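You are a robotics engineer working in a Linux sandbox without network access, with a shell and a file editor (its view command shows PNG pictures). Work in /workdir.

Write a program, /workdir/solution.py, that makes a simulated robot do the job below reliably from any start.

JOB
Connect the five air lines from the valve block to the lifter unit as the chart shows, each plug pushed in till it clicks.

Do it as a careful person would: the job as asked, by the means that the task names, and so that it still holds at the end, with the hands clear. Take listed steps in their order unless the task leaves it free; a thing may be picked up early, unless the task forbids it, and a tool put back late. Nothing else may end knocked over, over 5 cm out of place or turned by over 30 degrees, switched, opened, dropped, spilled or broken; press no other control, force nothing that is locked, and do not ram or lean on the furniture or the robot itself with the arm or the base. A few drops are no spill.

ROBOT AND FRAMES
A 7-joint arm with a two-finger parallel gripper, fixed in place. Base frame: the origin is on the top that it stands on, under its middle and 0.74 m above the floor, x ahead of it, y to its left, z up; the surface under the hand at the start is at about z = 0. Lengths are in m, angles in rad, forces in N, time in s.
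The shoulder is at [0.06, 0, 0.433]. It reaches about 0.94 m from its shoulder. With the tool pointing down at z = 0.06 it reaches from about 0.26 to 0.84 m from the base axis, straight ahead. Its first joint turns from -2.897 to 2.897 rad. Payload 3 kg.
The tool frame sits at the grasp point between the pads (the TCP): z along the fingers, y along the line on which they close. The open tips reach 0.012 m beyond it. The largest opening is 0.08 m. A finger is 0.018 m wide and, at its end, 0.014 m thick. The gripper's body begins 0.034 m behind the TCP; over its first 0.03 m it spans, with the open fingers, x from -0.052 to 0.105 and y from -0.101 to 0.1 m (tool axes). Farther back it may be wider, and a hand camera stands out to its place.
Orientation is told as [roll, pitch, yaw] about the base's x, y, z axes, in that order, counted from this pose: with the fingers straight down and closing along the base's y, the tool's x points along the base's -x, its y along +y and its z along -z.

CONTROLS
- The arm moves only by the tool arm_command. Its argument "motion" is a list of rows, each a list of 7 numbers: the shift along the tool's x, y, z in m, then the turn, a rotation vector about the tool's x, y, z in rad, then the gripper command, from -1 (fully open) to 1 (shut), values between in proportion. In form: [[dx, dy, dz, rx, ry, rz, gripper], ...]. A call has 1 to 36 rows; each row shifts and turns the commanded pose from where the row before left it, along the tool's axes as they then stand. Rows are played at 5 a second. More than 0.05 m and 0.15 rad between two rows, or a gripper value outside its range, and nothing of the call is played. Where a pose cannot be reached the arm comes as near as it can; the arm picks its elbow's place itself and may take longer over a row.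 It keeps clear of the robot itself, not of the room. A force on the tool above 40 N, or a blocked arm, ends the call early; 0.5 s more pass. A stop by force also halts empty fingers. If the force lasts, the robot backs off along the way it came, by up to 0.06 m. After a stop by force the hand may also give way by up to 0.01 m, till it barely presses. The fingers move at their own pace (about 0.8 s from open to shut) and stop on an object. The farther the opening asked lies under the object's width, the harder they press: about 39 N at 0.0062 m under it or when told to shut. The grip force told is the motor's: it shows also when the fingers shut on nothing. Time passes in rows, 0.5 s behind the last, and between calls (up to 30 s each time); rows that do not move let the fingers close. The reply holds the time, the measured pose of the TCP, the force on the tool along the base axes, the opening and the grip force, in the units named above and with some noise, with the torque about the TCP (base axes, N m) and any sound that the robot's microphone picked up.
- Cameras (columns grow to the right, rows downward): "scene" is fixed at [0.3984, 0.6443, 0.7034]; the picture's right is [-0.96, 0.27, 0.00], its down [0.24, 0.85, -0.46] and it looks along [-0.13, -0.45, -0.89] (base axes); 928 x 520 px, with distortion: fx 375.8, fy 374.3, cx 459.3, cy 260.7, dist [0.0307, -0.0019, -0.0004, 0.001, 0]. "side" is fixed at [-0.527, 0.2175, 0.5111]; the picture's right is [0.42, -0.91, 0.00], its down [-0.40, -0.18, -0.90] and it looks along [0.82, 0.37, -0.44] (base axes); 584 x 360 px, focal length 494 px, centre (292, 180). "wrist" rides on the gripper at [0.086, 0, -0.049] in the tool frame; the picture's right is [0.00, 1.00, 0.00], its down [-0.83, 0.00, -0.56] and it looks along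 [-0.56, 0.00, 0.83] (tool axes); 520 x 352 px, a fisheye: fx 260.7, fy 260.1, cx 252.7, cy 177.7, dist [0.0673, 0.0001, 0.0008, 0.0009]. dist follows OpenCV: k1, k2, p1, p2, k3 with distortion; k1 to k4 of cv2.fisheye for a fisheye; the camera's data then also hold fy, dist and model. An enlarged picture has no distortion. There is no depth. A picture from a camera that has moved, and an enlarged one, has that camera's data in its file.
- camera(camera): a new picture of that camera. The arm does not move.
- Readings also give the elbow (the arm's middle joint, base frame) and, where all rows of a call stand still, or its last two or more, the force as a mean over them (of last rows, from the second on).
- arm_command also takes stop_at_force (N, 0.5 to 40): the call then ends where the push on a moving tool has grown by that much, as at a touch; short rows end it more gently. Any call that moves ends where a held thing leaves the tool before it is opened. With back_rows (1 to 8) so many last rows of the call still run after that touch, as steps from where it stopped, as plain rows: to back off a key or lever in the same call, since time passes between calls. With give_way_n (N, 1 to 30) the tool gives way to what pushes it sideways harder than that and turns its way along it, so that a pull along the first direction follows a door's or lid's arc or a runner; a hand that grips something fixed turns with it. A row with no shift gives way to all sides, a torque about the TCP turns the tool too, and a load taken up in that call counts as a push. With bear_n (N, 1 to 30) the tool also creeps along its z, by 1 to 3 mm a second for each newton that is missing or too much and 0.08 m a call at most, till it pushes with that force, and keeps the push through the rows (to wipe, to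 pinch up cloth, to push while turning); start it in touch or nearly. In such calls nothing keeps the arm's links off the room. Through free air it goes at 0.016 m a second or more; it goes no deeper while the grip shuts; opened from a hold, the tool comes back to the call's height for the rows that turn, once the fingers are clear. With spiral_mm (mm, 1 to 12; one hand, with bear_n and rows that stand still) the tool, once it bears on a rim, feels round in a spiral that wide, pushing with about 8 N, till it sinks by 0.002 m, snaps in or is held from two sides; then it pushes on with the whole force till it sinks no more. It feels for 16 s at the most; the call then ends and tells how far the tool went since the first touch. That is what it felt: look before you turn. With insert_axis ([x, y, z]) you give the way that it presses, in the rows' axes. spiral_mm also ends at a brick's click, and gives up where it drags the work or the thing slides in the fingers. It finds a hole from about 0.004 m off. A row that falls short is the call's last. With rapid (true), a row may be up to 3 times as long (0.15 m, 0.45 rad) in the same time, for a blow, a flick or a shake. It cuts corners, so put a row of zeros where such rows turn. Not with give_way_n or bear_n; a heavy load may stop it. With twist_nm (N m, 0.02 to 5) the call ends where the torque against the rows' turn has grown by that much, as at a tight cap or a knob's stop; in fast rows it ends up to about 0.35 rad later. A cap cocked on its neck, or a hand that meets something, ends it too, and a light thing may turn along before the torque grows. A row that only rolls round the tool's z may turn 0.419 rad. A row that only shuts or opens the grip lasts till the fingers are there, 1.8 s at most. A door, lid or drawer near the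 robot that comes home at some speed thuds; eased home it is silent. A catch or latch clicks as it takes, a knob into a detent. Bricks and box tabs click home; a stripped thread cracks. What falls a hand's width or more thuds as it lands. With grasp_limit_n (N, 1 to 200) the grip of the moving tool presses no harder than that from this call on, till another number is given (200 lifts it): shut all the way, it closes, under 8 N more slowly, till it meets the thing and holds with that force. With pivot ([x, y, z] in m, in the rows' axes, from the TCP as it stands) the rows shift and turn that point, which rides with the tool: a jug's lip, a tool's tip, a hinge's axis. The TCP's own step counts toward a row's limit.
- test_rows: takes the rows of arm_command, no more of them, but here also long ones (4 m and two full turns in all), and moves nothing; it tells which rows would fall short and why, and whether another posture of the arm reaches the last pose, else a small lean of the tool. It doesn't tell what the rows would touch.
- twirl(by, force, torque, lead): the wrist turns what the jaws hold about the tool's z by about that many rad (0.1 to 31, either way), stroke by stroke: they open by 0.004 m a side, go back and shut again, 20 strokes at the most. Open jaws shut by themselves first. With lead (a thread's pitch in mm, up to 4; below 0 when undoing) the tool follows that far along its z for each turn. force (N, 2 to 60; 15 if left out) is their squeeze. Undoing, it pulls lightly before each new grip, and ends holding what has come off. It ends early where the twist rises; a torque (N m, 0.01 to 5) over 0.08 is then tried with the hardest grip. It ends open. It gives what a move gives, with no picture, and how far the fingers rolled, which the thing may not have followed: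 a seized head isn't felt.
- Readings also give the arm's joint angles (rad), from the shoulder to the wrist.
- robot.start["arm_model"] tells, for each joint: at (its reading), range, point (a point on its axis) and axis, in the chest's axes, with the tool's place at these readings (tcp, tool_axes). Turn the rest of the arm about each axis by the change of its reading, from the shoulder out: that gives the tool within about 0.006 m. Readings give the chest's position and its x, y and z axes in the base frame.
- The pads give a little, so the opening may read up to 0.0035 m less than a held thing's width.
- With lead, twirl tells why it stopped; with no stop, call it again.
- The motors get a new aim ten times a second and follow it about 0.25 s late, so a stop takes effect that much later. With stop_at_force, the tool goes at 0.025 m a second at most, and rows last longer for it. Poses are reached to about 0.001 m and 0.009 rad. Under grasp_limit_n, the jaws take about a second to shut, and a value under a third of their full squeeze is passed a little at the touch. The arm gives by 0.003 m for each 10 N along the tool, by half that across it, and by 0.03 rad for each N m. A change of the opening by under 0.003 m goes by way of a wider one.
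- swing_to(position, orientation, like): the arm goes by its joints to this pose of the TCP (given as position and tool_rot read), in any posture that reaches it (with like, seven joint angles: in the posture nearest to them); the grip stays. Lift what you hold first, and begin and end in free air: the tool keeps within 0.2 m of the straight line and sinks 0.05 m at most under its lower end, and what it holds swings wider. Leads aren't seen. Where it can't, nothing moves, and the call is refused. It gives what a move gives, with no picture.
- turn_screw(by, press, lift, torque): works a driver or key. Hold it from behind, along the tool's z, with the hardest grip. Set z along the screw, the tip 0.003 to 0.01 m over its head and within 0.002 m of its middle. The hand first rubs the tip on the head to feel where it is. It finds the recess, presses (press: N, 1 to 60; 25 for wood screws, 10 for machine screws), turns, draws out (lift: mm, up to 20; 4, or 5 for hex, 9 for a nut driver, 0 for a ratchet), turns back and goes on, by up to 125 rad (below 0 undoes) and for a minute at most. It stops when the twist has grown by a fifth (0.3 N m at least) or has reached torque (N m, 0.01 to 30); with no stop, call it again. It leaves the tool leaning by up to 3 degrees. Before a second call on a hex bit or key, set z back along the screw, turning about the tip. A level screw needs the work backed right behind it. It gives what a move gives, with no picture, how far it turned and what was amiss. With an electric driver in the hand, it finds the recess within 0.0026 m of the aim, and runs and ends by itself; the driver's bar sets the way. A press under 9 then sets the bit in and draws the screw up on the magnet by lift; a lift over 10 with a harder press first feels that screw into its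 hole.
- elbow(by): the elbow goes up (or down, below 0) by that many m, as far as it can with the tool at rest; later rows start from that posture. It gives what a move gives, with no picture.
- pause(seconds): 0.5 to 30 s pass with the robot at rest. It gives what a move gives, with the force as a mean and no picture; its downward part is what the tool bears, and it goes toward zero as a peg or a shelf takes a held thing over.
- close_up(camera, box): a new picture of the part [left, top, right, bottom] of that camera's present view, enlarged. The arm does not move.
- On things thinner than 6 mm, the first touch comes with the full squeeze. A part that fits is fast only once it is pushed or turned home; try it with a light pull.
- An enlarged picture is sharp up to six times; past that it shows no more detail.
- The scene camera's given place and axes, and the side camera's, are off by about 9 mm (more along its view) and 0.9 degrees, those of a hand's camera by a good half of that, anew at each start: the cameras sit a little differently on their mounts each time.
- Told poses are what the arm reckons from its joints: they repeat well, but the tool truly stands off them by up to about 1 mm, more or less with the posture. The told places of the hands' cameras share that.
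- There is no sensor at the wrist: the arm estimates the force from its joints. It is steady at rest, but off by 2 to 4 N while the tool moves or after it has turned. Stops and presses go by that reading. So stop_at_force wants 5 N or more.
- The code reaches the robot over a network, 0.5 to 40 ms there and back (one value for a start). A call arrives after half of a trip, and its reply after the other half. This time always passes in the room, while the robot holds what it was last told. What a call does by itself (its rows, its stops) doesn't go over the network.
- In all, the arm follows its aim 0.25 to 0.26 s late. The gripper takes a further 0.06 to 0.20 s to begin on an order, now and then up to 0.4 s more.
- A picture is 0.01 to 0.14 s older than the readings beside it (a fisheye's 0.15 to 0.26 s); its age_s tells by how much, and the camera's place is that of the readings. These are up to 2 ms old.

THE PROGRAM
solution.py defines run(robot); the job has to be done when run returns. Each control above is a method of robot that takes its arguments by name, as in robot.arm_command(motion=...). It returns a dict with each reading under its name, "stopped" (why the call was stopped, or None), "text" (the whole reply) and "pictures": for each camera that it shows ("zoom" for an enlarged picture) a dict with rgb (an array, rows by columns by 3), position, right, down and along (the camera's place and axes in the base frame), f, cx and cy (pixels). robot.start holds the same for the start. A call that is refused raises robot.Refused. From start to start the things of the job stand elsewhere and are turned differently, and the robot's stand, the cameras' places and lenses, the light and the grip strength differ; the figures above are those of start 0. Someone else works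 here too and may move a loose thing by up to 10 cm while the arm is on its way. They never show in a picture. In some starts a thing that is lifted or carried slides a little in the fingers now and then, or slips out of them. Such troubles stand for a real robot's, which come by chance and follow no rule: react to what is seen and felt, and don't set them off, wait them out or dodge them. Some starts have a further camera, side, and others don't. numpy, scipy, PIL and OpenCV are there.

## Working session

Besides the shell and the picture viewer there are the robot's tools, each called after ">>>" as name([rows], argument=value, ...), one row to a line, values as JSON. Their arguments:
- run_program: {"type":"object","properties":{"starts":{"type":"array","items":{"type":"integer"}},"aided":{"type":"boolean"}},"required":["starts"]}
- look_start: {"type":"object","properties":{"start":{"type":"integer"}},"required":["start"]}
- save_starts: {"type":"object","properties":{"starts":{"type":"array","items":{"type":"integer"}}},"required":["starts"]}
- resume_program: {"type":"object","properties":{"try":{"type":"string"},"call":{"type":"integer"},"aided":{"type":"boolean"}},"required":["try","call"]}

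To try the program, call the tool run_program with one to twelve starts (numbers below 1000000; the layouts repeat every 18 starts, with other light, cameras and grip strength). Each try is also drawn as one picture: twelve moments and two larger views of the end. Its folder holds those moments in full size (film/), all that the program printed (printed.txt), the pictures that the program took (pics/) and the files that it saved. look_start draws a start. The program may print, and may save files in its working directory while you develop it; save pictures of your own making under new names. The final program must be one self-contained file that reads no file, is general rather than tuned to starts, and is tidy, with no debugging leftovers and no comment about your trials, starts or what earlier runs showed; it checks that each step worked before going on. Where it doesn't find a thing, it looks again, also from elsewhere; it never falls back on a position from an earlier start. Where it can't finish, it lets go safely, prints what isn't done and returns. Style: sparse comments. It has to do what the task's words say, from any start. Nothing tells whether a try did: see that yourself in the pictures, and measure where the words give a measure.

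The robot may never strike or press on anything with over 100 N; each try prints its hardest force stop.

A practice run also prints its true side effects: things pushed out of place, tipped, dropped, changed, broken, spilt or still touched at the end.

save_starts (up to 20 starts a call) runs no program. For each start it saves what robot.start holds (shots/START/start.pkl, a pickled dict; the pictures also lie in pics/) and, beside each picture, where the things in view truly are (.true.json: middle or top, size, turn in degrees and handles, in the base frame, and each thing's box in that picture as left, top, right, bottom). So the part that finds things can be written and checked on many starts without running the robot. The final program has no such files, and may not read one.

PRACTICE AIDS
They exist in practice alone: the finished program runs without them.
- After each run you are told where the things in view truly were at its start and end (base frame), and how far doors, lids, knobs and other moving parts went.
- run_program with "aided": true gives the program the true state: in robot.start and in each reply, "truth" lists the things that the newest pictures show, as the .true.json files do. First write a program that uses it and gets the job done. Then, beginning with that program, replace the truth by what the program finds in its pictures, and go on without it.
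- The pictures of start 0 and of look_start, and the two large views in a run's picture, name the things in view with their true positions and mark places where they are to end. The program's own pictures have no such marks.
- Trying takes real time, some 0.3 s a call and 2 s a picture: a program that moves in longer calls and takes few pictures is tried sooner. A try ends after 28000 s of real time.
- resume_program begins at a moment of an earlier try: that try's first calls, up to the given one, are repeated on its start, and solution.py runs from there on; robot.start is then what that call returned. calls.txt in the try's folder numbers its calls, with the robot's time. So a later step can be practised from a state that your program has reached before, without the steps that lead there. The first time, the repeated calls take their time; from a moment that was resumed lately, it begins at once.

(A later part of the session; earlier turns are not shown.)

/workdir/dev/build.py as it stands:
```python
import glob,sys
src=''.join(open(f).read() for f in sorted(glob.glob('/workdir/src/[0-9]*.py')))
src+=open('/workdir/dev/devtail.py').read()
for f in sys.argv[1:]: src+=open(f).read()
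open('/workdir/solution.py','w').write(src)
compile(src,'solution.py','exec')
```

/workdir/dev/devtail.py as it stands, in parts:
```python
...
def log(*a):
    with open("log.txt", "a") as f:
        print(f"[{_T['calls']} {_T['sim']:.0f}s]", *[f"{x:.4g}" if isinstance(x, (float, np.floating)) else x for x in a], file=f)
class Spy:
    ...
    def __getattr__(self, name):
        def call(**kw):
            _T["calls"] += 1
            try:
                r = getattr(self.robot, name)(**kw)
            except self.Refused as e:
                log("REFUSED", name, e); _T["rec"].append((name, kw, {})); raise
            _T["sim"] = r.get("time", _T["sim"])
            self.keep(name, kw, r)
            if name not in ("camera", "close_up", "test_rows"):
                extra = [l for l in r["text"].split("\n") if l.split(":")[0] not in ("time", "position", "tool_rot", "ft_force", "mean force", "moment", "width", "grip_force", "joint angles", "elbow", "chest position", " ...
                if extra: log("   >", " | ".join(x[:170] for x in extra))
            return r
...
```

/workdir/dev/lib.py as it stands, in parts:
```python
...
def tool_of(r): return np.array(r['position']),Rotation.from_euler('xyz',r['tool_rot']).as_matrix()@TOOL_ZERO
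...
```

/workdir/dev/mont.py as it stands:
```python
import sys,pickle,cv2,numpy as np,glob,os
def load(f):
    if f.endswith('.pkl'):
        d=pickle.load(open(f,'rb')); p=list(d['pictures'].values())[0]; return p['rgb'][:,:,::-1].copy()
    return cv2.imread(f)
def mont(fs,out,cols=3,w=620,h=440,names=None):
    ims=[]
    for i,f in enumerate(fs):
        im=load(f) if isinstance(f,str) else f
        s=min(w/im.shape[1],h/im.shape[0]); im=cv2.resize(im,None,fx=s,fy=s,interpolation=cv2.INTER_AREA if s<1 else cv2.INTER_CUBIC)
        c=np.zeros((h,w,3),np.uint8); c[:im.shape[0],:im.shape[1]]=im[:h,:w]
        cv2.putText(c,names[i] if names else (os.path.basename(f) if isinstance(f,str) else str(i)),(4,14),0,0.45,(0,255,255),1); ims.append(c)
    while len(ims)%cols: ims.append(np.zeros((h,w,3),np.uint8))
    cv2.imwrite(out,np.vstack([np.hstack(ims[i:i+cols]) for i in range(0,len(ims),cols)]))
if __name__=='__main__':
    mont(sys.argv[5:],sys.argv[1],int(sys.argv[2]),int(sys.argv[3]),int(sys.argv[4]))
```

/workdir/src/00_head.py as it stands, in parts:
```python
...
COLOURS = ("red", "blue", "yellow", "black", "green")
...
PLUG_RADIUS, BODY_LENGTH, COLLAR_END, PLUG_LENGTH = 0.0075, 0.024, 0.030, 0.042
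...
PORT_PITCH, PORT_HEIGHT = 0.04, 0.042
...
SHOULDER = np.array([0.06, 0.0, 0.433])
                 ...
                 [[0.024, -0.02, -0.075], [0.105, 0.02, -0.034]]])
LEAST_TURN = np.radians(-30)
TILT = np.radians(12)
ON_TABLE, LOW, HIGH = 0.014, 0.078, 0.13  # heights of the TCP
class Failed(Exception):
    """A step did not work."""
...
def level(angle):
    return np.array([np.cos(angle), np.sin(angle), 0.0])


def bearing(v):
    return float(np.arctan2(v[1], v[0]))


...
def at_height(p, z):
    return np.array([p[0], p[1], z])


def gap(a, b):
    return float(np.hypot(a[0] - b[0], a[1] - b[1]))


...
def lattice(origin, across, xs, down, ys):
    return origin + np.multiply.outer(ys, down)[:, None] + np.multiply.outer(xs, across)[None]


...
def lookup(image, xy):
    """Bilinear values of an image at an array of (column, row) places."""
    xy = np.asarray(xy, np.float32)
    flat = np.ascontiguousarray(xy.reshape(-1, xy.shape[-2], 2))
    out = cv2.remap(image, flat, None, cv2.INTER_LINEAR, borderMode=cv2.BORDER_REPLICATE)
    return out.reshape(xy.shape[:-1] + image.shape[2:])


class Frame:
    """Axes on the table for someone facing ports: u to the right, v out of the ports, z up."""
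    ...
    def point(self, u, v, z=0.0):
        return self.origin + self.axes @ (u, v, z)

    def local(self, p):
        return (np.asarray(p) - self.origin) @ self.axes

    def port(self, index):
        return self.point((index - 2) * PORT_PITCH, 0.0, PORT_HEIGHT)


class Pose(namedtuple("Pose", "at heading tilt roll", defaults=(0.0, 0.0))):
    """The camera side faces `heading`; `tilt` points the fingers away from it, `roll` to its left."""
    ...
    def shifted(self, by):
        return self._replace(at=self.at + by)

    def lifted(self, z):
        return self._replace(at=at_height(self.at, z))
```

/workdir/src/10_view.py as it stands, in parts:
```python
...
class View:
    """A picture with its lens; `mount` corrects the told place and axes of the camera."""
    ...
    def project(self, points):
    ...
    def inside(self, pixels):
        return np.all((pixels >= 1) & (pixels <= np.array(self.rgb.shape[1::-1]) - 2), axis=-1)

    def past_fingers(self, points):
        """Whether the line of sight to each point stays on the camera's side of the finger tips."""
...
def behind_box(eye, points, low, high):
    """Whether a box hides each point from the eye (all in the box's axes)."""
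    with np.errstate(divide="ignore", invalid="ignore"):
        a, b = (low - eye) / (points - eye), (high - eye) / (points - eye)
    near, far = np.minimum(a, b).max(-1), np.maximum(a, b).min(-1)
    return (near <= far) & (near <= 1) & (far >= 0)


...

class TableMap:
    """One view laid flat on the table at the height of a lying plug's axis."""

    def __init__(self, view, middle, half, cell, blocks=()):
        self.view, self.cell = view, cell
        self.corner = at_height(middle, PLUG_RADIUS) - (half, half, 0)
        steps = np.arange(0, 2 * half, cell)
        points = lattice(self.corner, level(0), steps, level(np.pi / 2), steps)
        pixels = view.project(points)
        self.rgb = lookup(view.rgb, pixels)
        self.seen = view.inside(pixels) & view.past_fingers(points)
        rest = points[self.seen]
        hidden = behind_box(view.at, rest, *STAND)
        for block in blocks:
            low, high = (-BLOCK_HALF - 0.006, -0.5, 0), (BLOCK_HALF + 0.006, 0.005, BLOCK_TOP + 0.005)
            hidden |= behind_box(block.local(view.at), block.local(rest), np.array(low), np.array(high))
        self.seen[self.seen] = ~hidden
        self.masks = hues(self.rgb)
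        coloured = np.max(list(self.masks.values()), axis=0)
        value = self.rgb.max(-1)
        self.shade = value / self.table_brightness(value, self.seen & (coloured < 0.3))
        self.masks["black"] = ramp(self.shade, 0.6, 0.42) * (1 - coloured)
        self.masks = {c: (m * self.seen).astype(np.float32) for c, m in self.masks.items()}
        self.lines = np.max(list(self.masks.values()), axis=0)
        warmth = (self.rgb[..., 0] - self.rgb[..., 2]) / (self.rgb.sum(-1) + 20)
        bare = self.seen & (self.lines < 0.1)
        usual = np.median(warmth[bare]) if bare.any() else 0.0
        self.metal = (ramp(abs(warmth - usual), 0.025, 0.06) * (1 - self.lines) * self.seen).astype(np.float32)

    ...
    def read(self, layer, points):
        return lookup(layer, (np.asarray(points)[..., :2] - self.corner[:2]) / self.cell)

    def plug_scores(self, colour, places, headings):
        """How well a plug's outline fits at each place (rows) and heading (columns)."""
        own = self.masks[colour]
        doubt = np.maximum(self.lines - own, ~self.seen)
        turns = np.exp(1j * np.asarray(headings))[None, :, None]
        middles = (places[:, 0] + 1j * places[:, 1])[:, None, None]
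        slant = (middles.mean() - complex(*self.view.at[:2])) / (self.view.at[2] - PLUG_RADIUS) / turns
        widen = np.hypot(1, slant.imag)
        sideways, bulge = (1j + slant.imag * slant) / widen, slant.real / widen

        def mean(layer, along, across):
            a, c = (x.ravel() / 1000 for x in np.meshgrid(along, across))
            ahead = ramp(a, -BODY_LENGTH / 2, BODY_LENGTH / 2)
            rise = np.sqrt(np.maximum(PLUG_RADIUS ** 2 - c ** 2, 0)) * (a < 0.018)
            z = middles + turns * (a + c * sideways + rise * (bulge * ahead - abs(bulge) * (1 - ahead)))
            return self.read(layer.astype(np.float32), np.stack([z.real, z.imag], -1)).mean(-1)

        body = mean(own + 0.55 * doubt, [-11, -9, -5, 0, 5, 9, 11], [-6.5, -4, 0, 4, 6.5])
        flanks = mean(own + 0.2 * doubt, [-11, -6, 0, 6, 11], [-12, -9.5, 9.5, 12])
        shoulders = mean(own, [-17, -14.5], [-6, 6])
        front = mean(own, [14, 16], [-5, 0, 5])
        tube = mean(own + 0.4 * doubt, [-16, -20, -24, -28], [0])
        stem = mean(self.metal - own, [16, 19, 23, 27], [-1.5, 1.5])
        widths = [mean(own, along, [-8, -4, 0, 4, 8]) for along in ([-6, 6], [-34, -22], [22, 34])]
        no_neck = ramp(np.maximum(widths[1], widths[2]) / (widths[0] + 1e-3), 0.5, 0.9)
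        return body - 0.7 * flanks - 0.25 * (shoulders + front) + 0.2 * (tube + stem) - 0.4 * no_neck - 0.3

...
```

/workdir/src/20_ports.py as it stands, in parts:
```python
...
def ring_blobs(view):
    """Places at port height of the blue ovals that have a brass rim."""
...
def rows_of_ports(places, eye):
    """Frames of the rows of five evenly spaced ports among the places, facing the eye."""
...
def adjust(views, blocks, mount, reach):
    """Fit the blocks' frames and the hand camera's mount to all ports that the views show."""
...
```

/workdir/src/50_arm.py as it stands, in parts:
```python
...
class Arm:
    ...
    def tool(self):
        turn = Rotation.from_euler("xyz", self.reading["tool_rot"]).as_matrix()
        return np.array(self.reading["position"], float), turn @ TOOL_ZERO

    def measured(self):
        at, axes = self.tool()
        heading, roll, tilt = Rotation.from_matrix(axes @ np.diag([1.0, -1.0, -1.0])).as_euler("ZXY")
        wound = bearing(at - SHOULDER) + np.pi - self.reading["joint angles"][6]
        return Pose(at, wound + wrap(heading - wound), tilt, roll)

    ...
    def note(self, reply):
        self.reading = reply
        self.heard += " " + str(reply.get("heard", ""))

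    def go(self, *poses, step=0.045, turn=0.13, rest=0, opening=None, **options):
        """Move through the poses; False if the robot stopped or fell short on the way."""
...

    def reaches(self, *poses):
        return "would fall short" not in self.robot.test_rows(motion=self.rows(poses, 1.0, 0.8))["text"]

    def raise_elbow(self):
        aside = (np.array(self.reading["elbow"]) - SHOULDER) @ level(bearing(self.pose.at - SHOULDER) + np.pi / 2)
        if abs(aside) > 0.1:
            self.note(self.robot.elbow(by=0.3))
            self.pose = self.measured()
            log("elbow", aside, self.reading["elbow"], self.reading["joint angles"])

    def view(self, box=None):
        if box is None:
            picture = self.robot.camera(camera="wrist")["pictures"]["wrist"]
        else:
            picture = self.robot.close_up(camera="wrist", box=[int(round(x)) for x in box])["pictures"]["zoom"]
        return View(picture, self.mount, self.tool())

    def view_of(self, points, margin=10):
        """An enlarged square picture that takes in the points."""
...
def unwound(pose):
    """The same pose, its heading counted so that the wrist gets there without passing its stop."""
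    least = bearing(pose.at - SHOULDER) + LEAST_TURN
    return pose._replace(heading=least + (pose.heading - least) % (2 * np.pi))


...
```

```bash
cd /workdir && cut -c1-215 runs/009_start0/log.txt | grep -v "grasp \|near Plug"
```

```text
[6 6s] adjust 10 rms mm 0.05942 mount [-0.0079  3.739  -2.4752 -4.4572  5.9746  9.4547] [0.3768 0.5266 2.3675 0.1882 0.3334 2.3684]
[11 9s] [1.696, 0.929, -0.564, 1.693, 0.431, 0.7, 1.492] [0.0004 0.0003 0.0006]
[13 12s] [1.566, 0.508, -0.291, 2.189, 0.304, 0.478, 0.504] [0.0006 0.0005 0.0002]
[15 14s] [1.922, 0.134, -0.264, 3.037, 0.227, -0.094, 0.464] [ 0.0008  0.0001 -0.0003]
[15 14s] adjust 17 rms mm 0.1063 mount [-2.279   4.3034 -1.9244 -4.1162  2.8271 11.5481] [0.3755 0.5234 2.3616 0.1862 0.3308 2.3645]
[15 14s] adjust 17 rms mm 0.1081 mount [-2.2854  4.2974 -1.9198 -4.1414  2.8449 11.5394] [0.3755 0.5234 2.3616 0.1862 0.3308 2.3645]
[15 14s] ===== red 1
[17 18s]   plug red [-0.0337  0.1664  0.0075] 2.484 0.875
[17 18s]   plug red [-0.0934  0.169   0.0075] 2.942 0.8573
[20 20s]   err [ 0.0003 -0.0015  0.008 ] -0.8389 90
[23 23s]    > stopped in row 6: the force on the tool changed by as much as was asked; the commanded pose now lies on the row's line, as far along as the tool got
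[24 25s] grip 0.0136 [0.185  0.5683 0.0141] [-1.25 -0.03  0.08] [2.007, 1.1, -0.59, 1.805, 0.709, 0.613, 1.763]
[25 28s] carried 0.0136 [-1.45  0.02 -0.03] [2.07, 0.81, -0.501, 2.393, 0.892, 0.284, 1.567]
[26 28s]   in hand [-0.0003 -0.0091 -0.0062] 91 -134
[26 28s] port (array([ 0.0007,  0.    , -0.0005]), np.float64(1.0556232585796501))
[28 33s]    > the tool went since the first touch: [0.006, -0.006, 0.0005] | heard: snap | stopped in row 3: it sank and bears again, or is held from two sides; the commanded pose is now the measured one
[28 33s] pushed  snap [ 0.0004  0.021  -0.    ] [ 0.6876  8.3004 -1.27  ]
[29 34s] pulled [ 0.      0.     -0.0001] [ 0.0055 -4.0589  0.39  ]
[31 36s] ===== red 0
[33 38s]   plug red [-0.0869  0.162   0.0075] 61.61 0.8275
[36 41s]   err [ 0.0021 -0.0016  0.007 ] -0.7379 90
[39 44s]    > stopped in row 6: the force on the tool changed by as much as was asked; the commanded pose now lies on the row's line, as far along as the tool got
[40 46s] grip 0.0136 [0.2258 0.6014 0.0139] [-1.19 -1.08 -0.79] [1.789, 1.065, -0.415, 1.796, 0.552, 0.304, 0.77]
[41 50s] carried 0.0136 [-1.03 -1.39 -1.56] [1.609, 1.306, -0.674, 1.292, 0.642, 0.859, 1.653]
[42 50s]   in hand [-0.0003 -0.0104 -0.007 ] 90 -135
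[42 50s] port (array([ 0.0006,  0.    , -0.0001]), np.float64(1.0413639485247341))
[44 55s]    > the tool went since the first touch: [0.0058, -0.0059, 0.0003] | heard: snap | stopped in row 3: it sank and bears again, or is held from two sides; the commanded pose is now the measured one
[44 55s] pushed  snap [0.0005 0.0199 0.0006] [ 2.0304  6.375  -1.12  ]
[45 56s] pulled [ 0.      0.     -0.0001] [ 1.3056 -3.4578 -0.19  ]
[47 58s] ===== green 1
[49 60s]   plug green [-0.1404  0.0699  0.0075] 173.5 0.5762
[50 60s] FAILED no room
[51 62s] ===== black 1
[53 63s]   plug black [0.0638 0.0822 0.0075] 20.57 0.8539
[53 63s]   plug black [0.009  0.1054 0.0075] 20.52 0.7725
[56 65s]   err [ 0.0011 -0.0012  0.008 ] 0.9531 90
[59 68s]    > stopped in row 6: the force on the tool changed by as much as was asked; the commanded pose now lies on the row's line, as far along as the tool got
[60 74s] grip 0.0148 [0.1732 0.4407 0.0169] [-0.5   0.83  0.29] [1.955, 0.866, -0.4, 2.288, 0.728, 0.18, 1.379]
[61 77s]    > stops so far: 1, the hardest at 53 N | stopped in row 8: the force on the tool passed its limit at 53 N (the readings are from after the stop); the commanded pose is now the measured one
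[61 77s] carried 0.0172 [11.5  8.9 -2. ] [2.26, 0.686, -0.578, 2.473, 0.717, 0.283, 1.7]
[62 77s]   in hand [ 0.0048 -0.0212 -0.0698] 90 -136
[62 77s] port None
[63 79s]    > stops so far: 2, the hardest at 53 N | stopped in row 4: the force on the tool passed its limit at 50 N (the readings are from after the stop); the commanded pose is now the measured one
[64 97s]    > the tool went since the first touch: [0.0393, -0.0353, 0.0011] | heard: pop | stops so far: 2, the hardest at 53 N
[64 97s] pushed  pop [-0.0892  0.016   0.0244] [-0.338   6.6301 -0.82  ]
[65 99s]    > stops so far: 3, the hardest at 59 N | stopped in row 5: the force on the tool passed its limit at 59 N (the readings are from after the stop); the commanded pose is now the measured one
[66 102s]    > stops so far: 3, the hardest at 59 N
[67 103s]    > stops so far: 3, the hardest at 59 N
[67 103s] ===== blue 0
[68 105s]    > heard: pop | stops so far: 3, the hardest at 59 N
[69 105s]   plug blue [0.2403 0.0768 0.0075] -6.334 0.8278
[69 105s]   plug blue [0.1818 0.0711 0.0075] -5.961 0.8271
[71 108s]    > stops so far: 3, the hardest at 59 N
[72 108s]   err [-0.0003 -0.0018  0.008 ] -0.6308 90
[74 109s]    > stops so far: 3, the hardest at 59 N
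[75 110s]    > stops so far: 3, the hardest at 59 N | stopped in row 5: the force on the tool changed by as much as was asked; the commanded pose now lies on the row's line, as far along as the tool got
[76 112s]    > stops so far: 3, the hardest at 59 N
[76 112s] grip 0.0136 [0.0991 0.3428 0.0182] [-0.5  -1.77 -0.53] [2.079, 0.764, -0.304, 2.513, 0.984, 0.159, 1.707]
[77 117s]    > stops so far: 3, the hardest at 59 N
[77 117s] carried 0.0136 [ 0.23 -0.63 -0.35] [1.649, 1.187, -0.604, 1.506, 0.579, 0.744, 1.669]
[78 117s]   in hand [ 0.0004 -0.0093 -0.0104] 90 -135
[78 117s] port (array([ 0.001 , -0.    , -0.0001]), np.float64(1.0404464686526922))
[79 118s]    > stops so far: 3, the hardest at 59 N
[80 124s]    > the tool went since the first touch: [0.0089, -0.0082, 0.0042] | heard: snap | stops so far: 3, the hardest at 59 N | stopped in row 3: it sank and bears again, or is held from two sides; the commande
[80 124s] pushed  snap [0.0002 0.0184 0.0034] [ 0.2888  6.7616 -0.47  ]
[81 125s]    > stops so far: 3, the hardest at 59 N
[81 125s] pulled [ 0.      0.     -0.0001] [ 1.9137 -3.4546 -0.73  ]
[82 126s]    > stops so far: 3, the hardest at 59 N
[83 127s]    > stops so far: 3, the hardest at 59 N
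[83 127s] ===== blue 1
[84 129s]    > stops so far: 3, the hardest at 59 N
[85 129s]   plug blue [0.1233 0.1261 0.0075] -77.18 0.9046
[85 129s]   plug blue [-0.1073  0.1598  0.0075] -129.3 0.5062
[93 129s] FAILED no grasp
[94 131s]    > stops so far: 3, the hardest at 59 N
[94 131s] ===== yellow 1
[95 132s]    > stops so far: 3, the hardest at 59 N
[96 132s]   plug yellow [-0.2252  0.142   0.0075] 9.51 0.8091
[96 132s]   plug yellow [-0.1734  0.1339  0.0075] 16.44 0.804
[98 134s]    > stops so far: 3, the hardest at 59 N
[99 134s]   err [ 0.0012 -0.0004  0.008 ] 0.01783 90
[101 135s]    > stops so far: 3, the hardest at 59 N
[102 137s]    > stops so far: 3, the hardest at 59 N | stopped in row 5: the force on the tool changed by as much as was asked; the commanded pose now lies on the row's line, as far along as the tool got
[103 139s]    > stops so far: 3, the hardest at 59 N
[103 139s] grip 0.0132 [0.3062 0.644  0.0172] [ 1.77 -1.19  2.36] [1.67, 1.251, -0.532, 1.368, 0.476, 0.726, 1.595]
[104 144s]    > stops so far: 3, the hardest at 59 N
[104 144s] carried 0.0132 [ 0.68 -0.67  0.77] [1.997, 0.698, -0.284, 2.578, 0.859, 0.086, 1.681]
[105 144s]   in hand [-0.0003 -0.0108 -0.0089] 89 -135
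[105 144s] port (array([ 0.0005,  0.    , -0.0005]), np.float64(1.0592182280167888))
[106 145s]    > stops so far: 3, the hardest at 59 N
[107 154s]    > the tool went since the first touch: [0.0088, -0.0082, 0.0049] | heard: snap | stops so far: 3, the hardest at 59 N | stopped in row 3: it sank and bears again, or is held from two sides; the command
[107 154s] pushed  snap [0.0003 0.0227 0.0035] [0.0117 7.0997 0.71  ]
[108 155s]    > stops so far: 3, the hardest at 59 N
[108 155s] pulled [-0.0001  0.0001 -0.0001] [-1.2172 -4.9883  0.78  ]
[109 156s]    > stops so far: 3, the hardest at 59 N
[110 157s]    > stops so far: 3, the hardest at 59 N
[110 157s] ===== yellow 0
[111 159s]    > stops so far: 3, the hardest at 59 N
[112 159s]   plug yellow [-0.1701  0.1829  0.0075] 86.4 0.7431
[114 163s]    > stops so far: 3, the hardest at 59 N
[115 163s]   err [ 0.0009 -0.0014  0.008 ] 0.2797 88
[117 164s]    > stops so far: 3, the hardest at 59 N
[118 165s]    > stops so far: 3, the hardest at 59 N | stopped in row 5: the force on the tool changed by as much as was asked; the commanded pose now lies on the row's line, as far along as the tool got
[119 167s]    > stops so far: 3, the hardest at 59 N
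[119 167s] grip 0.0132 [0.2696 0.6745 0.0177] [ 0.15 -3.42  1.44] [1.557, 1.159, -0.295, 1.487, 0.372, 0.374, 0.374]
[120 172s]    > stops so far: 3, the hardest at 59 N
[120 172s] carried 0.0136 [-0.07 -1.78 -0.86] [1.761, 1.136, -0.641, 1.681, 0.679, 0.674, 1.604]
[121 172s]   in hand [-0.0002 -0.0102 -0.0097] 87 -133
[121 172s] port (array([ 0.0007, -0.    ,  0.0001]), np.float64(1.0357261079280677))
[122 173s]    > stops so far: 3, the hardest at 59 N
[123 179s]    > the tool went since the first touch: [0.0082, -0.0087, 0.0046] | heard: snap | stops so far: 3, the hardest at 59 N | stopped in row 3: it sank and bears again, or is held from two sides; the command
[123 179s] pushed  snap [0.0006 0.0189 0.0039] [ 0.9096  5.7255 -1.02  ]
[124 180s]    > stops so far: 3, the hardest at 59 N
[124 180s] pulled [0. 0. 0.] [ 1.4687 -4.8571 -1.19  ]
[125 181s]    > stops so far: 3, the hardest at 59 N
[126 182s]    > stops so far: 3, the hardest at 59 N
[127 184s]    > stops so far: 3, the hardest at 59 N
[128 184s] real s 320.7
```

View /workdir/runs/009_start0/film.png

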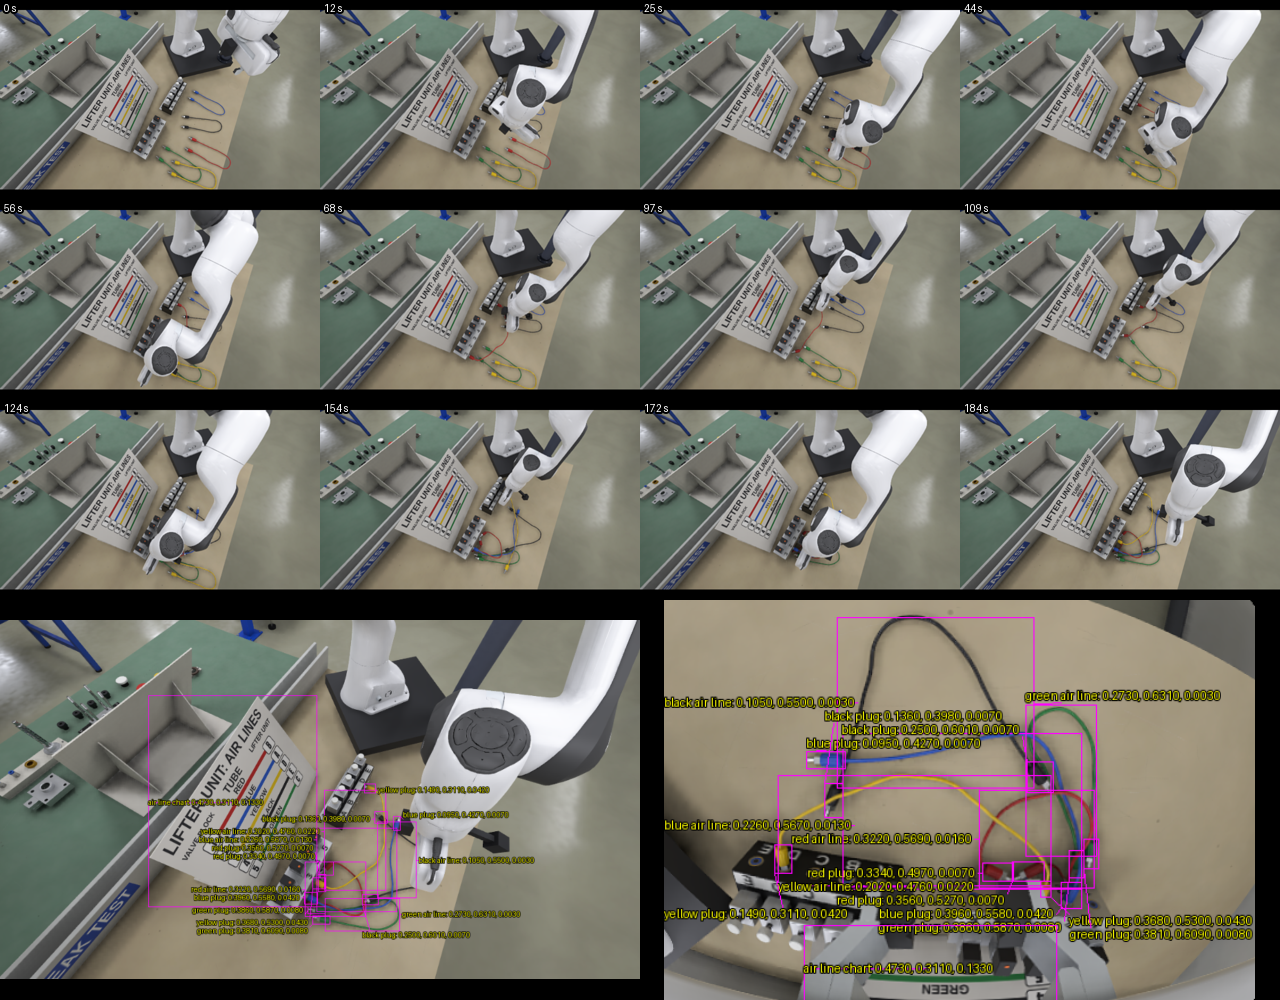

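```bash
cd /workdir && sed -i 's/and not l.startswith("joints allow")/and not l.startswith(("joints allow", "stops so far"))/' dev/devtail.py && sed -i 's/x\[:170\]/x.split("; the commanded")[0][:150]/' dev/devtail.py && cut -c1-150 runs/009_start11/log.txt | grep -v "near Plug\|stops so far: ., the hardest at .. N$\|pulled\|first touch\|port (\|changed by as" | sed 's/Pose(at=array//; s/heading=np.float64.*//' | tail -n +7
```

```text
[16 17s] adjust 17 rms mm 0.1093 mount [ 1.0118  0.2694 -9.173  -9.9617 -2.1837 -2.2834] [0.6343 0.2052 1.5682 0.3646 0.2057 1.5713]
[16 17s] adjust 20 rms mm 0.2023 mount [ 0.8932  0.9411 -9.2049 -7.9989 -3.055  -1.2875] [0.634  0.2048 1.5673 0.3641 0.2057 1.5702]
[16 17s] ===== red 1
[18 21s]   plug red [-0.0259  0.1137  0.0075] 8.014 0.7413
[18 21s]   plug red [0.0315 0.0605 0.0075] 14.03 0.6967
[19 21s] grasp 0 0 ([0.467 , 0.2688, 0.014 ]), 
[21 24s]   err [ 0.0013 -0.0028  0.007 ] -1.055 90
[22 24s] grasp 0 0 ([0.4674, 0.2656, 0.014 ]), 
[25 28s] grip 0.0134 [0.4665 0.2661 0.0147] [ 1.56  0.32 -0.42] [1.117, 0.871, -0.379, 2.197, 0.457, 0.258, 1.709]
[26 31s] carried 0.0134 [ 0.35 -1.87 -0.2 ] [1.412, 0.827, -0.522, 2.335, 0.859, 0.354, 1.723]
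[27 31s]   in hand [ 0.0007 -0.0104 -0.0073] 89 -180
[29 36s] pushed  snap [-0.0017  0.0185  0.0007] [-2.0568  5.4212 -0.23  ]
[32 40s] ===== red 0
[34 42s]   plug red [-0.0254  0.1112  0.0075] 23.73 0.754
[35 42s] grasp 0 0 ([0.5236, 0.3191, 0.014 ]), 
[37 44s]   err [ 0.0008 -0.002   0.007 ] -0.763 90
[38 44s] grasp 0 0 ([0.5252, 0.3148, 0.014 ]), 
[41 48s] grip 0.0134 [0.5255 0.3156 0.0148] [-1.05 -1.88  0.82] [1.243, 1.037, -0.529, 1.93, 0.663, 0.436, 1.452]
[42 52s] carried 0.0134 [ 0.08 -1.87  1.12] [0.883, 1.304, -0.651, 1.265, 0.611, 0.883, 1.768]
[43 52s]   in hand [ 0.0004 -0.0105 -0.0077] 89 179
[45 59s] pushed  snap [-0.0019  0.0199  0.0014] [-0.635   7.1723 -2.04  ]
[48 62s] ===== green 1
[50 64s]   plug green [-0.0741  0.0867  0.0075] -12.09 0.7525
[50 64s]   plug green [-0.1326  0.0753  0.0075] -11.97 0.6809
[51 64s] grasp 0.01983 0 ([0.5741, 0.2946, 0.014 ]), 
[53 67s]   err [ 0.0018 -0.0034  0.008 ] -0.3772 90
[54 67s] grasp 0.01915 0 ([0.5731, 0.2898, 0.014 ]), 
[57 72s] grip 0.0134 [0.5729 0.29   0.0147] [0.37 1.25 1.04] [1.134, 1.107, -0.583, 1.754, 0.691, 0.672, 1.977]
[58 75s]    > stops so far: 1, the hardest at 50 N | stopped in row 11: the force on the tool passed its limit at 50 N (the readings are from after th
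[58 75s] carried 0.0134 [16.4 -4.9 -1.8] [1.581, 0.862, -0.723, 2.203, 0.794, 0.557, 1.932]
[59 75s]   in hand [ 0.0007 -0.0094 -0.0066] 91 175
[59 75s] port None
[61 85s] pushed  snap [-0.0011  0.0171  0.0002] [ 1.0045  7.6794 -1.37  ]
[64 89s] ===== green 0
[66 91s]   plug green [-0.1428  0.0735  0.0075] 27.99 0.7061
[67 91s] grasp 0 0 ([0.6407, 0.2809, 0.014 ]), 
[69 93s]   err [0.0007 0.0009 0.007 ] -1.821 90
[70 93s] grasp 0 0 ([0.6414, 0.2801, 0.014 ]), 
[73 98s] grip 0.0138 [0.6416 0.2811 0.0149] [-0.95 -0.16  0.48] [1.052, 1.192, -0.593, 1.618, 0.667, 0.576, 1.278]
[74 101s] carried 0.0138 [-0.53  0.02  0.09] [1.236, 1.04, -0.656, 1.93, 0.789, 0.6, 1.663]
[75 101s]   in hand [ 0.0005 -0.0143 -0.008 ] 90 180
[77 106s] pushed  snap [-0.0016  0.0226  0.0003] [-1.3681  9.1448  0.18  ]
[80 110s] ===== black 1
[82 112s]   plug black [0.0079 0.143  0.0075] 14.97 0.7544
[82 112s]   plug black [0.0651 0.1328 0.0075] 10.18 0.7533
[83 112s] grasp 0 0 ([0.4339, 0.3412, 0.014 ]), 
[85 114s]   err [ 0.0015 -0.0023  0.008 ] 0.284 90
[86 114s] grasp 0 0 ([0.4358, 0.3363, 0.014 ]), 
[89 118s] grip 0.0134 [0.4349 0.3353 0.0182] [-0.54 -1.53  2.57] [1.45, 0.97, -0.553, 2.089, 0.773, 0.461, 1.709]
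[90 122s] carried 0.0134 [ 0.49 -0.66  1.29] [1.733, 0.782, -0.511, 2.517, 1.185, 0.325, 1.691]
[91 122s]   in hand [ 0.0003 -0.0101 -0.007 ] 97 177
[93 127s] pushed   [-0.0015  0.0208 -0.0004] [-0.3855  7.7102  0.22  ]
[94 129s]    > stops so far: 2, the hardest at 50 N | stopped in row 7: the force on the tool passed its limit at 40 N (the readings are from after th
[96 132s] ===== blue 0
[98 136s] elbow 0.1391 [0.1748, 0.16, 0.6939] [1.127, 0.407, -0.435, 2.15, 0.524, 0.607, 1.696]
[99 136s]   plug blue [0.2384 0.1936 0.0075] -31.49 0.8476
[99 136s]   plug blue [0.1849 0.1508 0.0075] -26.47 0.7616
[100 136s] grasp 5.326 10 ([0.3161, 0.3594, 0.014 ]), 
[102 138s]   err [ 0.0016 -0.0002  0.007 ] -0.441 90
[103 138s] grasp 5.309 10 ([0.3149, 0.3583, 0.014 ]), 
[106 143s] grip 0.0134 [0.3153 0.3587 0.0171] [ 0.68 -1.55 -1.43] [2.098, 1.243, -0.909, 2.18, 1.408, 0.925, 2.023]
[107 148s] carried 0.0134 [ 1.87  0.61 -0.41] [1.227, 1.501, -1.047, 1.431, 1.164, 1.044, 1.553]
[108 148s]   in hand [ 0.0009 -0.0123 -0.0089] 91 -180
[110 154s] pushed  snap [-0.0014  0.0211  0.0027] [-0.9711  8.2934 -1.43  ]
[113 157s] ===== blue 1
[115 161s] elbow 0.2055 [0.1639, 0.1719, 0.691] [1.243, 0.431, -0.55, 2.143, 0.59, 0.632, 1.66]
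[116 161s]   plug blue [0.1583 0.1768 0.0075] -91.99 0.8649
[117 161s] grasp 0 0 ([0.3444, 0.3825, 0.014 ]), 
[120 170s]   err [-0.0002 -0.0018  0.007 ] -0.01743 90
[121 170s] grasp 0 0 ([0.3432, 0.3814, 0.014 ]), 
[124 175s] grip 0.0134 [0.343  0.3816 0.0145] [-1.5   0.89  1.3 ] [0.515, 0.826, 0.298, 2.22, -0.265, 0.279, -2.108]
[126 185s] carried 0.0134 [1.67 0.28 3.47] [1.611, 1.045, -0.773, 2.197, 1.152, 0.613, 1.522]
[127 185s]   in hand [ 0.0005 -0.0105 -0.0067] 89 180
[129 190s] pushed  snap [-0.0017  0.0183  0.0003] [-3.6762  6.4621  1.94  ]
[132 194s] ===== yellow 1
[134 197s] elbow 0.1461 [0.1609, 0.1741, 0.6911] [1.271, 0.435, -0.578, 2.147, 0.614, 0.635, 1.639]
[135 197s]   plug yellow [-0.0674  0.0765  0.0075] 60.87 0.6704
[135 197s]   plug yellow [-0.1257  0.1426  0.0075] 44.04 0.625
[136 197s] grasp 0 0 ([0.5641, 0.283 , 0.014 ]), 
[136 197s] FAILED no room
[139 200s] real s 339.1
```

```bash
cd /workdir && python dev/mont.py v/m.png 3 520 300 $(ls runs/009_start11/pics/*_wrist.png | tail -9) && echo ok
```

```text
ok
```

View /workdir/v/m.png

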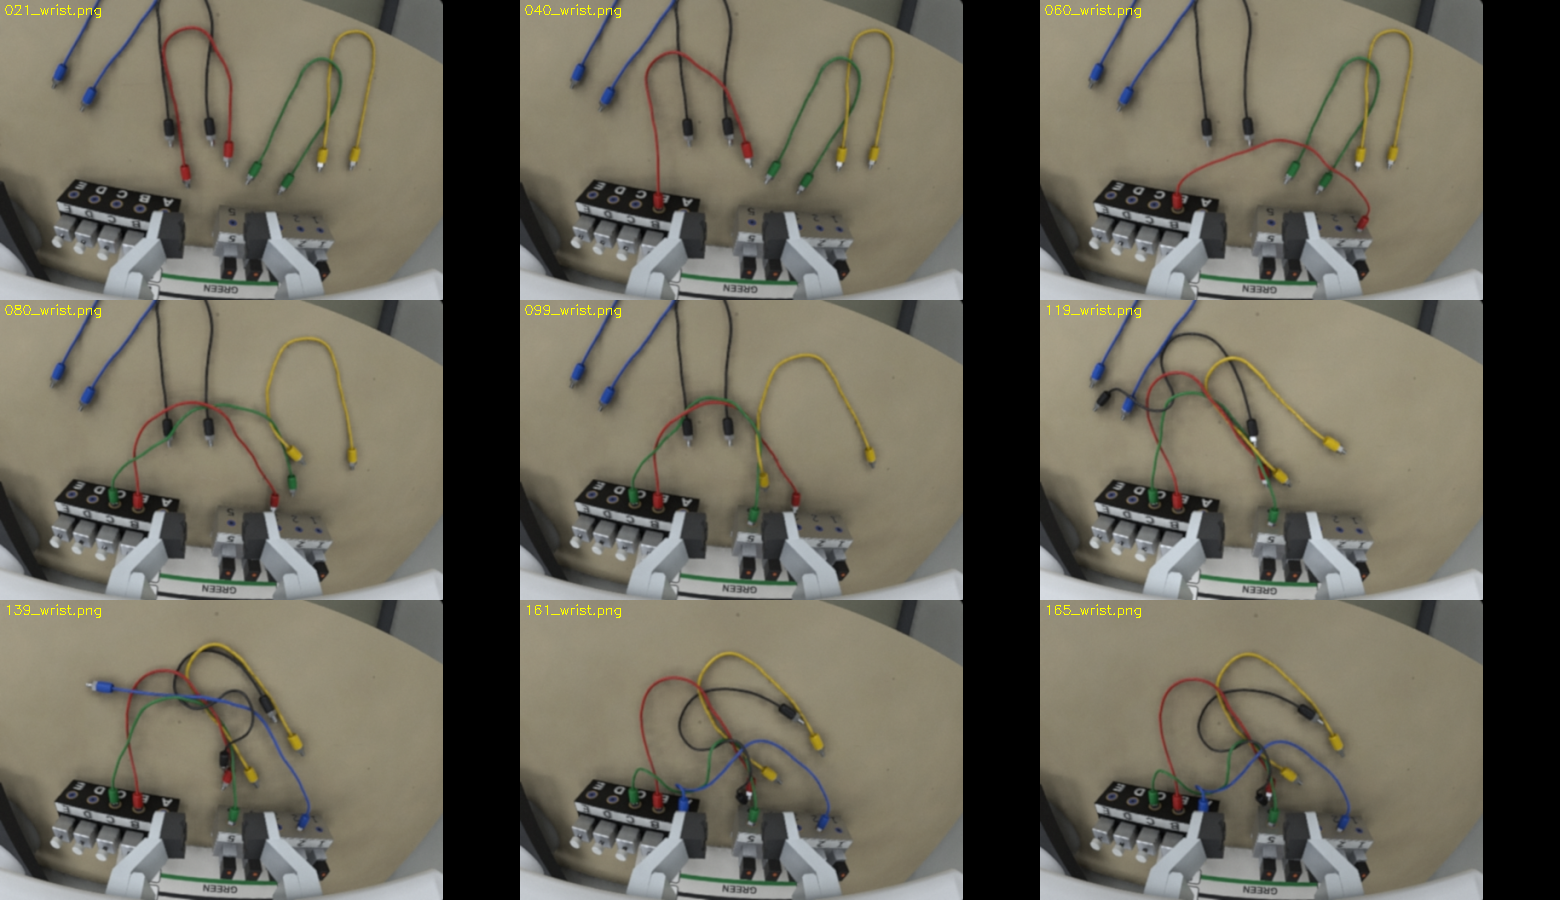

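```bash
cd /workdir && ls runs/009_start11/pics | grep png | tr '\n' ' '; ls runs/009_start0/pics | grep png | tr '\n' ' '; P=runs/009_start11/pics; python dev/mont.py v/m.png 4 330 330 $(ls $P/*_zoom.png | sed -n '5,8p') $(ls runs/009_start0/pics/*_zoom.png | sed -n '5p') $(ls $P/*_zoom.png | sed -n '17,18p;20p') && echo ok
```

```text
000_scene.png 000_side.png 000_wrist.png 002_zoom.png 003_zoom.png 006_zoom.png 007_zoom.png 010_wrist.png 011_zoom.png 014_zoom.png 016_zoom.png 019_zoom.png 021_wrist.png 025_zoom.png 032_zoom.png 040_wrist.png 044_zoom.png 051_zoom.png 060_wrist.png 063_zoom.png 071_zoom.png 080_wrist.png 083_zoom.png 090_zoom.png 099_wrist.png 103_zoom.png 110_zoom.png 119_wrist.png 123_zoom.png 130_zoom.png 139_wrist.png 144_zoom.png 152_zoom.png 161_wrist.png 165_wrist.png 000_scene.png 000_side.png 000_wrist.png 002_zoom.png 003_zoom.png 006_zoom.png 007_zoom.png 009_wrist.png 010_zoom.png 012_zoom.png 015_zoom.png 017_zoom.png 020_wrist.png 023_zoom.png 030_zoom.png 039_wrist.png 042_zoom.png 050_zoom.png 058_wrist.png 063_wrist.png 066_zoom.png 074_zoom.png 083_wrist.png 086_zoom.png 094_zoom.png 102_wrist.png 114_wrist.png 117_zoom.png 124_zoom.png 132_wrist.png 136_zoom.png 143_zoom.png 151_wrist.png ok
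```

View /workdir/v/m.png

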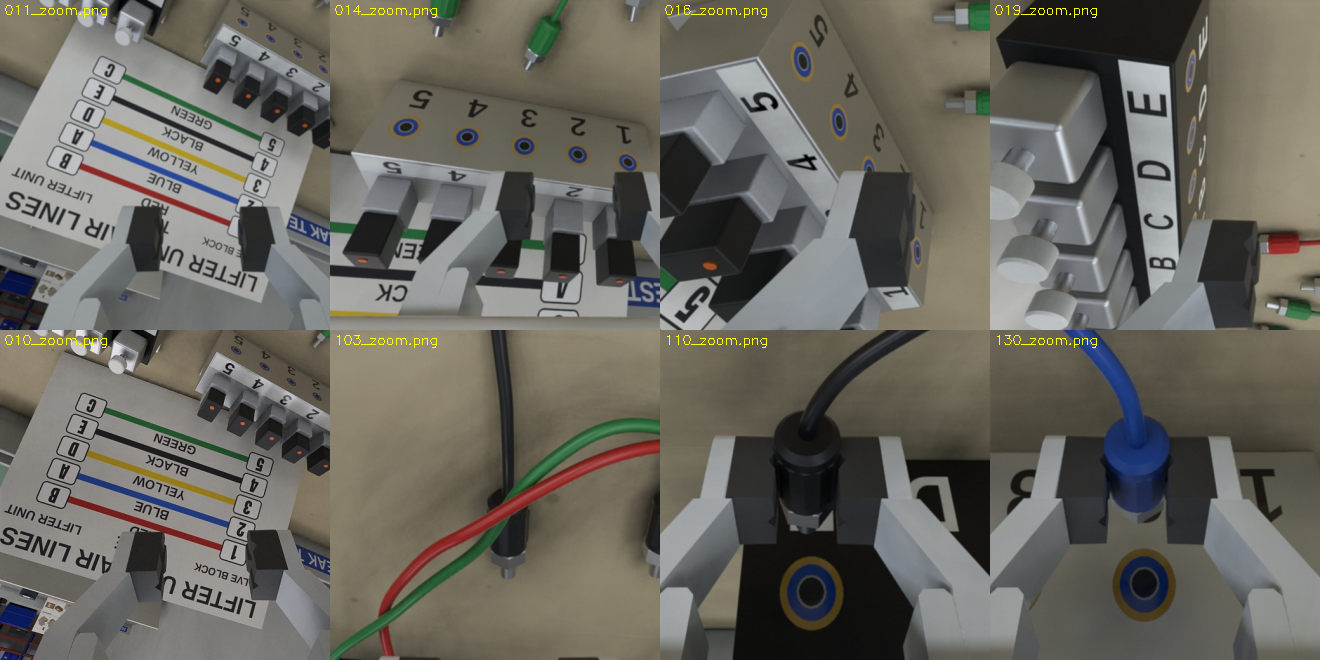

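```bash
cd /workdir && python - <<'E'
s=open('src/10_view.py').read()
old=s[s.index('class TableMap'):s.index('        rest = points[self.seen]')]
new='''class TableMap:
    """Views from one place, laid flat on the table at the height of a lying plug's axis."""

    def __init__(self, views, middle, half, cell, blocks=()):
        self.eye, self.cell = views[0].at, cell
        self.corner = at_height(middle, PLUG_RADIUS) - (half, half, 0)
        steps = np.arange(0, 2 * half, cell)
        self.points = points = lattice(self.corner, level(0), steps, level(np.pi / 2), steps)
        self.rgb, self.seen = np.zeros(points.shape, np.float32), np.zeros(points.shape[:2], bool)
        for view in views:
            pixels = view.project(points)
            shown = view.inside(pixels) & view.past_fingers(points)
            self.rgb[shown] = lookup(view.rgb, pixels)[shown]
            self.seen |= shown
'''
s=s.replace(old,new).replace("behind_box(view.at, rest","behind_box(self.eye, rest").replace("block.local(view.at)","block.local(self.eye)").replace("self.view.at","self.eye")
open('src/10_view.py','w').write(s)
E
cat > src/60_survey.py <<'E'
# ---------------------------------------------------------------- the survey

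HALVES = ([15, 0, 260, 245], [245, 0, 490, 245])


def aimed_at(target, heading, tilt, distance):
    """The pose at which the hand camera looks straight at the target."""
    pose = Pose(target, heading, np.radians(tilt))
    return unwound(pose.shifted(-pose.axes @ (CAMERA + distance * CAMERA_AXIS)))


def coloured_plugs(table, least):
    return [plug for colour in COLOURS if colour != "black" for plug in table.plugs(colour, least)]


def find_lines(arm):
    """A frame in the midst of the loose plugs, which point against its v."""
    hints = []
    for name, picture in arm.robot.start["pictures"].items():
        view = View(picture, tool=arm.tool() if name == "wrist" else None)
        hints += [plug.at for plug in coloured_plugs(TableMap([view], SHOULDER, 0.9, 0.003), 0.48)]
    crowd = max(([p for p in hints if gap(p, q) < 0.35] for q in hints), key=len, default=[])
    places = [np.median(crowd, axis=0)] if len(crowd) >= 3 else []
    first = bearing(arm.pose.at - SHOULDER)
    places += [SHOULDER + 0.5 * level(a) for a in sorted(np.arange(-2, 2.1, 0.8), key=lambda a: abs(a - first))]
    for place in places:
        way = bearing(place - SHOULDER)
        above = at_height(SHOULDER + np.clip(gap(place, SHOULDER), 0.4, 0.62) * level(way), 0.37)
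        arm.travel(unwound(Pose(above, way + np.radians(80), np.radians(-15))), 0.36, opening=0.03)
        plugs = coloured_plugs(TableMap([arm.view(box) for box in HALVES], above, 0.6, 0.002), 0.62)
        ahead = sum(level(plug.heading) for plug in plugs)
        if np.linalg.norm(ahead) > 2.5:
            return Frame(np.mean([plug.at for plug in plugs], axis=0), bearing(-ahead))
    raise Failed("the air lines are not in sight")


def find_blocks(arm, lines):
    """The two blocks, left one first; the views of their ports also fix the hand camera's mount."""
    for u, v, turn in ((0.05, 0.04, 0), (0.05, 0.1, -20), (0.0, 0.1, 25), (0.0, 0.0, 90), (0.0, 0.0, 180)):
        arm.travel(unwound(Pose(lines.point(u, v, 0.21), lines.heading + np.radians(turn), np.radians(18))))
        views = [arm.view(box) for box in ([15, 25, 270, 280], [235, 25, 490, 280])]
        blocks = rows_of_ports([place for view in views for place in ring_blobs(view)], views[0].at)
        if len(blocks) != 2:
            continue
        blocks.sort(key=lambda block: block.origin @ block.right)
        try:
            blocks, mount = adjust(views, blocks, arm.mount, 0.012)
            for b, turn, tilt, distance in ((0, 0, 12, 0.18), (0, 50, 0, 0.2), (1, 50, 15, 0.21), (1, 15, 0, 0.17)):
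                block = blocks[b]
                arm.travel(aimed_at(block.point(0, 0.01, PORT_HEIGHT), block.heading + np.radians(turn), tilt, distance))
                views.append(arm.view_of([block.port(0), block.port(4)], 25))
            blocks, mount = adjust(views, blocks, mount, 0.016)
            blocks, arm.mount = adjust(views, blocks, mount, 0.004)
            return blocks
        except Failed:
            continue
    raise Failed("the valve block and the lifter unit are not in sight")


E
python - <<'E'
s=open('/workdir/src/60_survey.py').read()
s=s.replace("blocks.sort(key=lambda block: block.origin @ block.right)","blocks = sorted(blocks, key=lambda block: block.origin @ blocks[0].right)")
open('/workdir/src/60_survey.py','w').write(s)
s=open('/workdir/src/00_head.py').read()
s=s.replace("LEAST_TURN =","CAMERA, CAMERA_AXIS = np.array([0.086, 0.0, -0.049]), np.array([-0.56, 0.0, 0.83])\nLEAST_TURN =")
open('/workdir/src/00_head.py','w').write(s)
s=open('/workdir/src/50_arm.py').read()
s=s.replace('''    def reaches(''','''    def travel(self, pose, height=HIGH, **options):
        """Take the empty hand to a pose, over everything on the table."""
        if abs(self.reading["joint angles"][2]) > 0.85 and self.pose.at[2] > LOW:
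            self.raise_elbow()
        over = [p.lifted(height) for p in (self.pose, pose) if p.at[2] < height - 0.005]
        return self.go(*over, pose, rest=2, **options)

    def reaches(''')
old=s[s.index('    def raise_elbow'):s.index('    def view(')]
s=s.replace(old,'''    def raise_elbow(self):
        log("elbow", self.reading["elbow"], self.reading["joint angles"])
        self.note(self.robot.elbow(by=0.3))
        self.pose = self.measured()
        log("elbow", self.reading["elbow"], self.reading["joint angles"])

''')
open('/workdir/src/50_arm.py','w').write(s)
E
cat > dev/x3.py <<'E'
@spied
def run(robot):
    arm = Arm(robot)
    lines = find_lines(arm)
    log("lines", lines.origin, lines.heading)
    blocks = find_blocks(arm, lines)
    f = Frame((blocks[0].origin + blocks[1].origin) / 2, bearing(blocks[0].out + blocks[1].out))
    arm.travel(unwound(Pose(f.point(-0.03, 0.03, 0.33), f.heading + np.radians(15), np.radians(22))))
    C = [arm.view_of([f.point(u, -0.2, 0.1) for u in (-0.35, 0.25)]), arm.view_of([f.point(u, -0.2, 0.09) for u in (-0.22, 0.1)])]
    arm.travel(unwound(Pose(f.point(0, 0.24, 0.3), f.heading + np.radians(3), np.radians(-10))))
    O = [arm.view(b) for b in HALVES]
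    log(arm.reading["joint angles"])
    pickle.dump(dict(blocks=[(b.origin, b.heading) for b in blocks], mount=arm.mount, chart=[(v.picture, v.tool) for v in C], over=[(v.picture, v.tool) for v in O]), open("survey.pkl", "wb"))
E
python dev/build.py dev/x3.py; cd dev; python - <<'E'
from lib import *
for s in range(20):
    S=pickle.load(open(f'../shots/{s}/start.pkl','rb')); at,ax=tool_of(S); p=S['pictures']['wrist']
    print(s,np.round((np.array(p['position'])-at)@ax,4),np.round(np.array(p['along'])@ax,3),round(p['f']),round(p['cx']),round(p['cy']),p['rgb'].shape[:2],p.get('model'),np.round(at,2)) if s%3==0 else None
E
```

```text
0 [ 0.0845 -0.0002 -0.0491] [-0.561 -0.001  0.828] 261 253 178 (352, 520) fisheye [0.07 0.4  0.37]
3 [ 0.0849 -0.0001 -0.0484] [-0.562  0.     0.827] 261 253 178 (352, 520) fisheye [ 0.46 -0.15  0.36]
6 [ 0.0837  0.0001 -0.0486] [-0.562 -0.002  0.827] 261 253 178 (352, 520) fisheye [ 0.27 -0.42  0.35]
9 [ 0.0852  0.0014 -0.049 ] [-0.561  0.001  0.828] 261 253 178 (352, 520) fisheye [0.48 0.09 0.3 ]
12 [ 0.0864  0.0014 -0.0489] [-0.564 -0.001  0.826] 261 253 178 (352, 520) fisheye [0.34 0.44 0.3 ]
15 [ 0.0869  0.0014 -0.0489] [-0.563 -0.001  0.827] 261 253 178 (352, 520) fisheye [0.32 0.37 0.34]
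18 [ 0.0866  0.0001 -0.047 ] [-0.562  0.     0.828] 261 253 178 (352, 520) fisheye [0.16 0.5  0.36]
```

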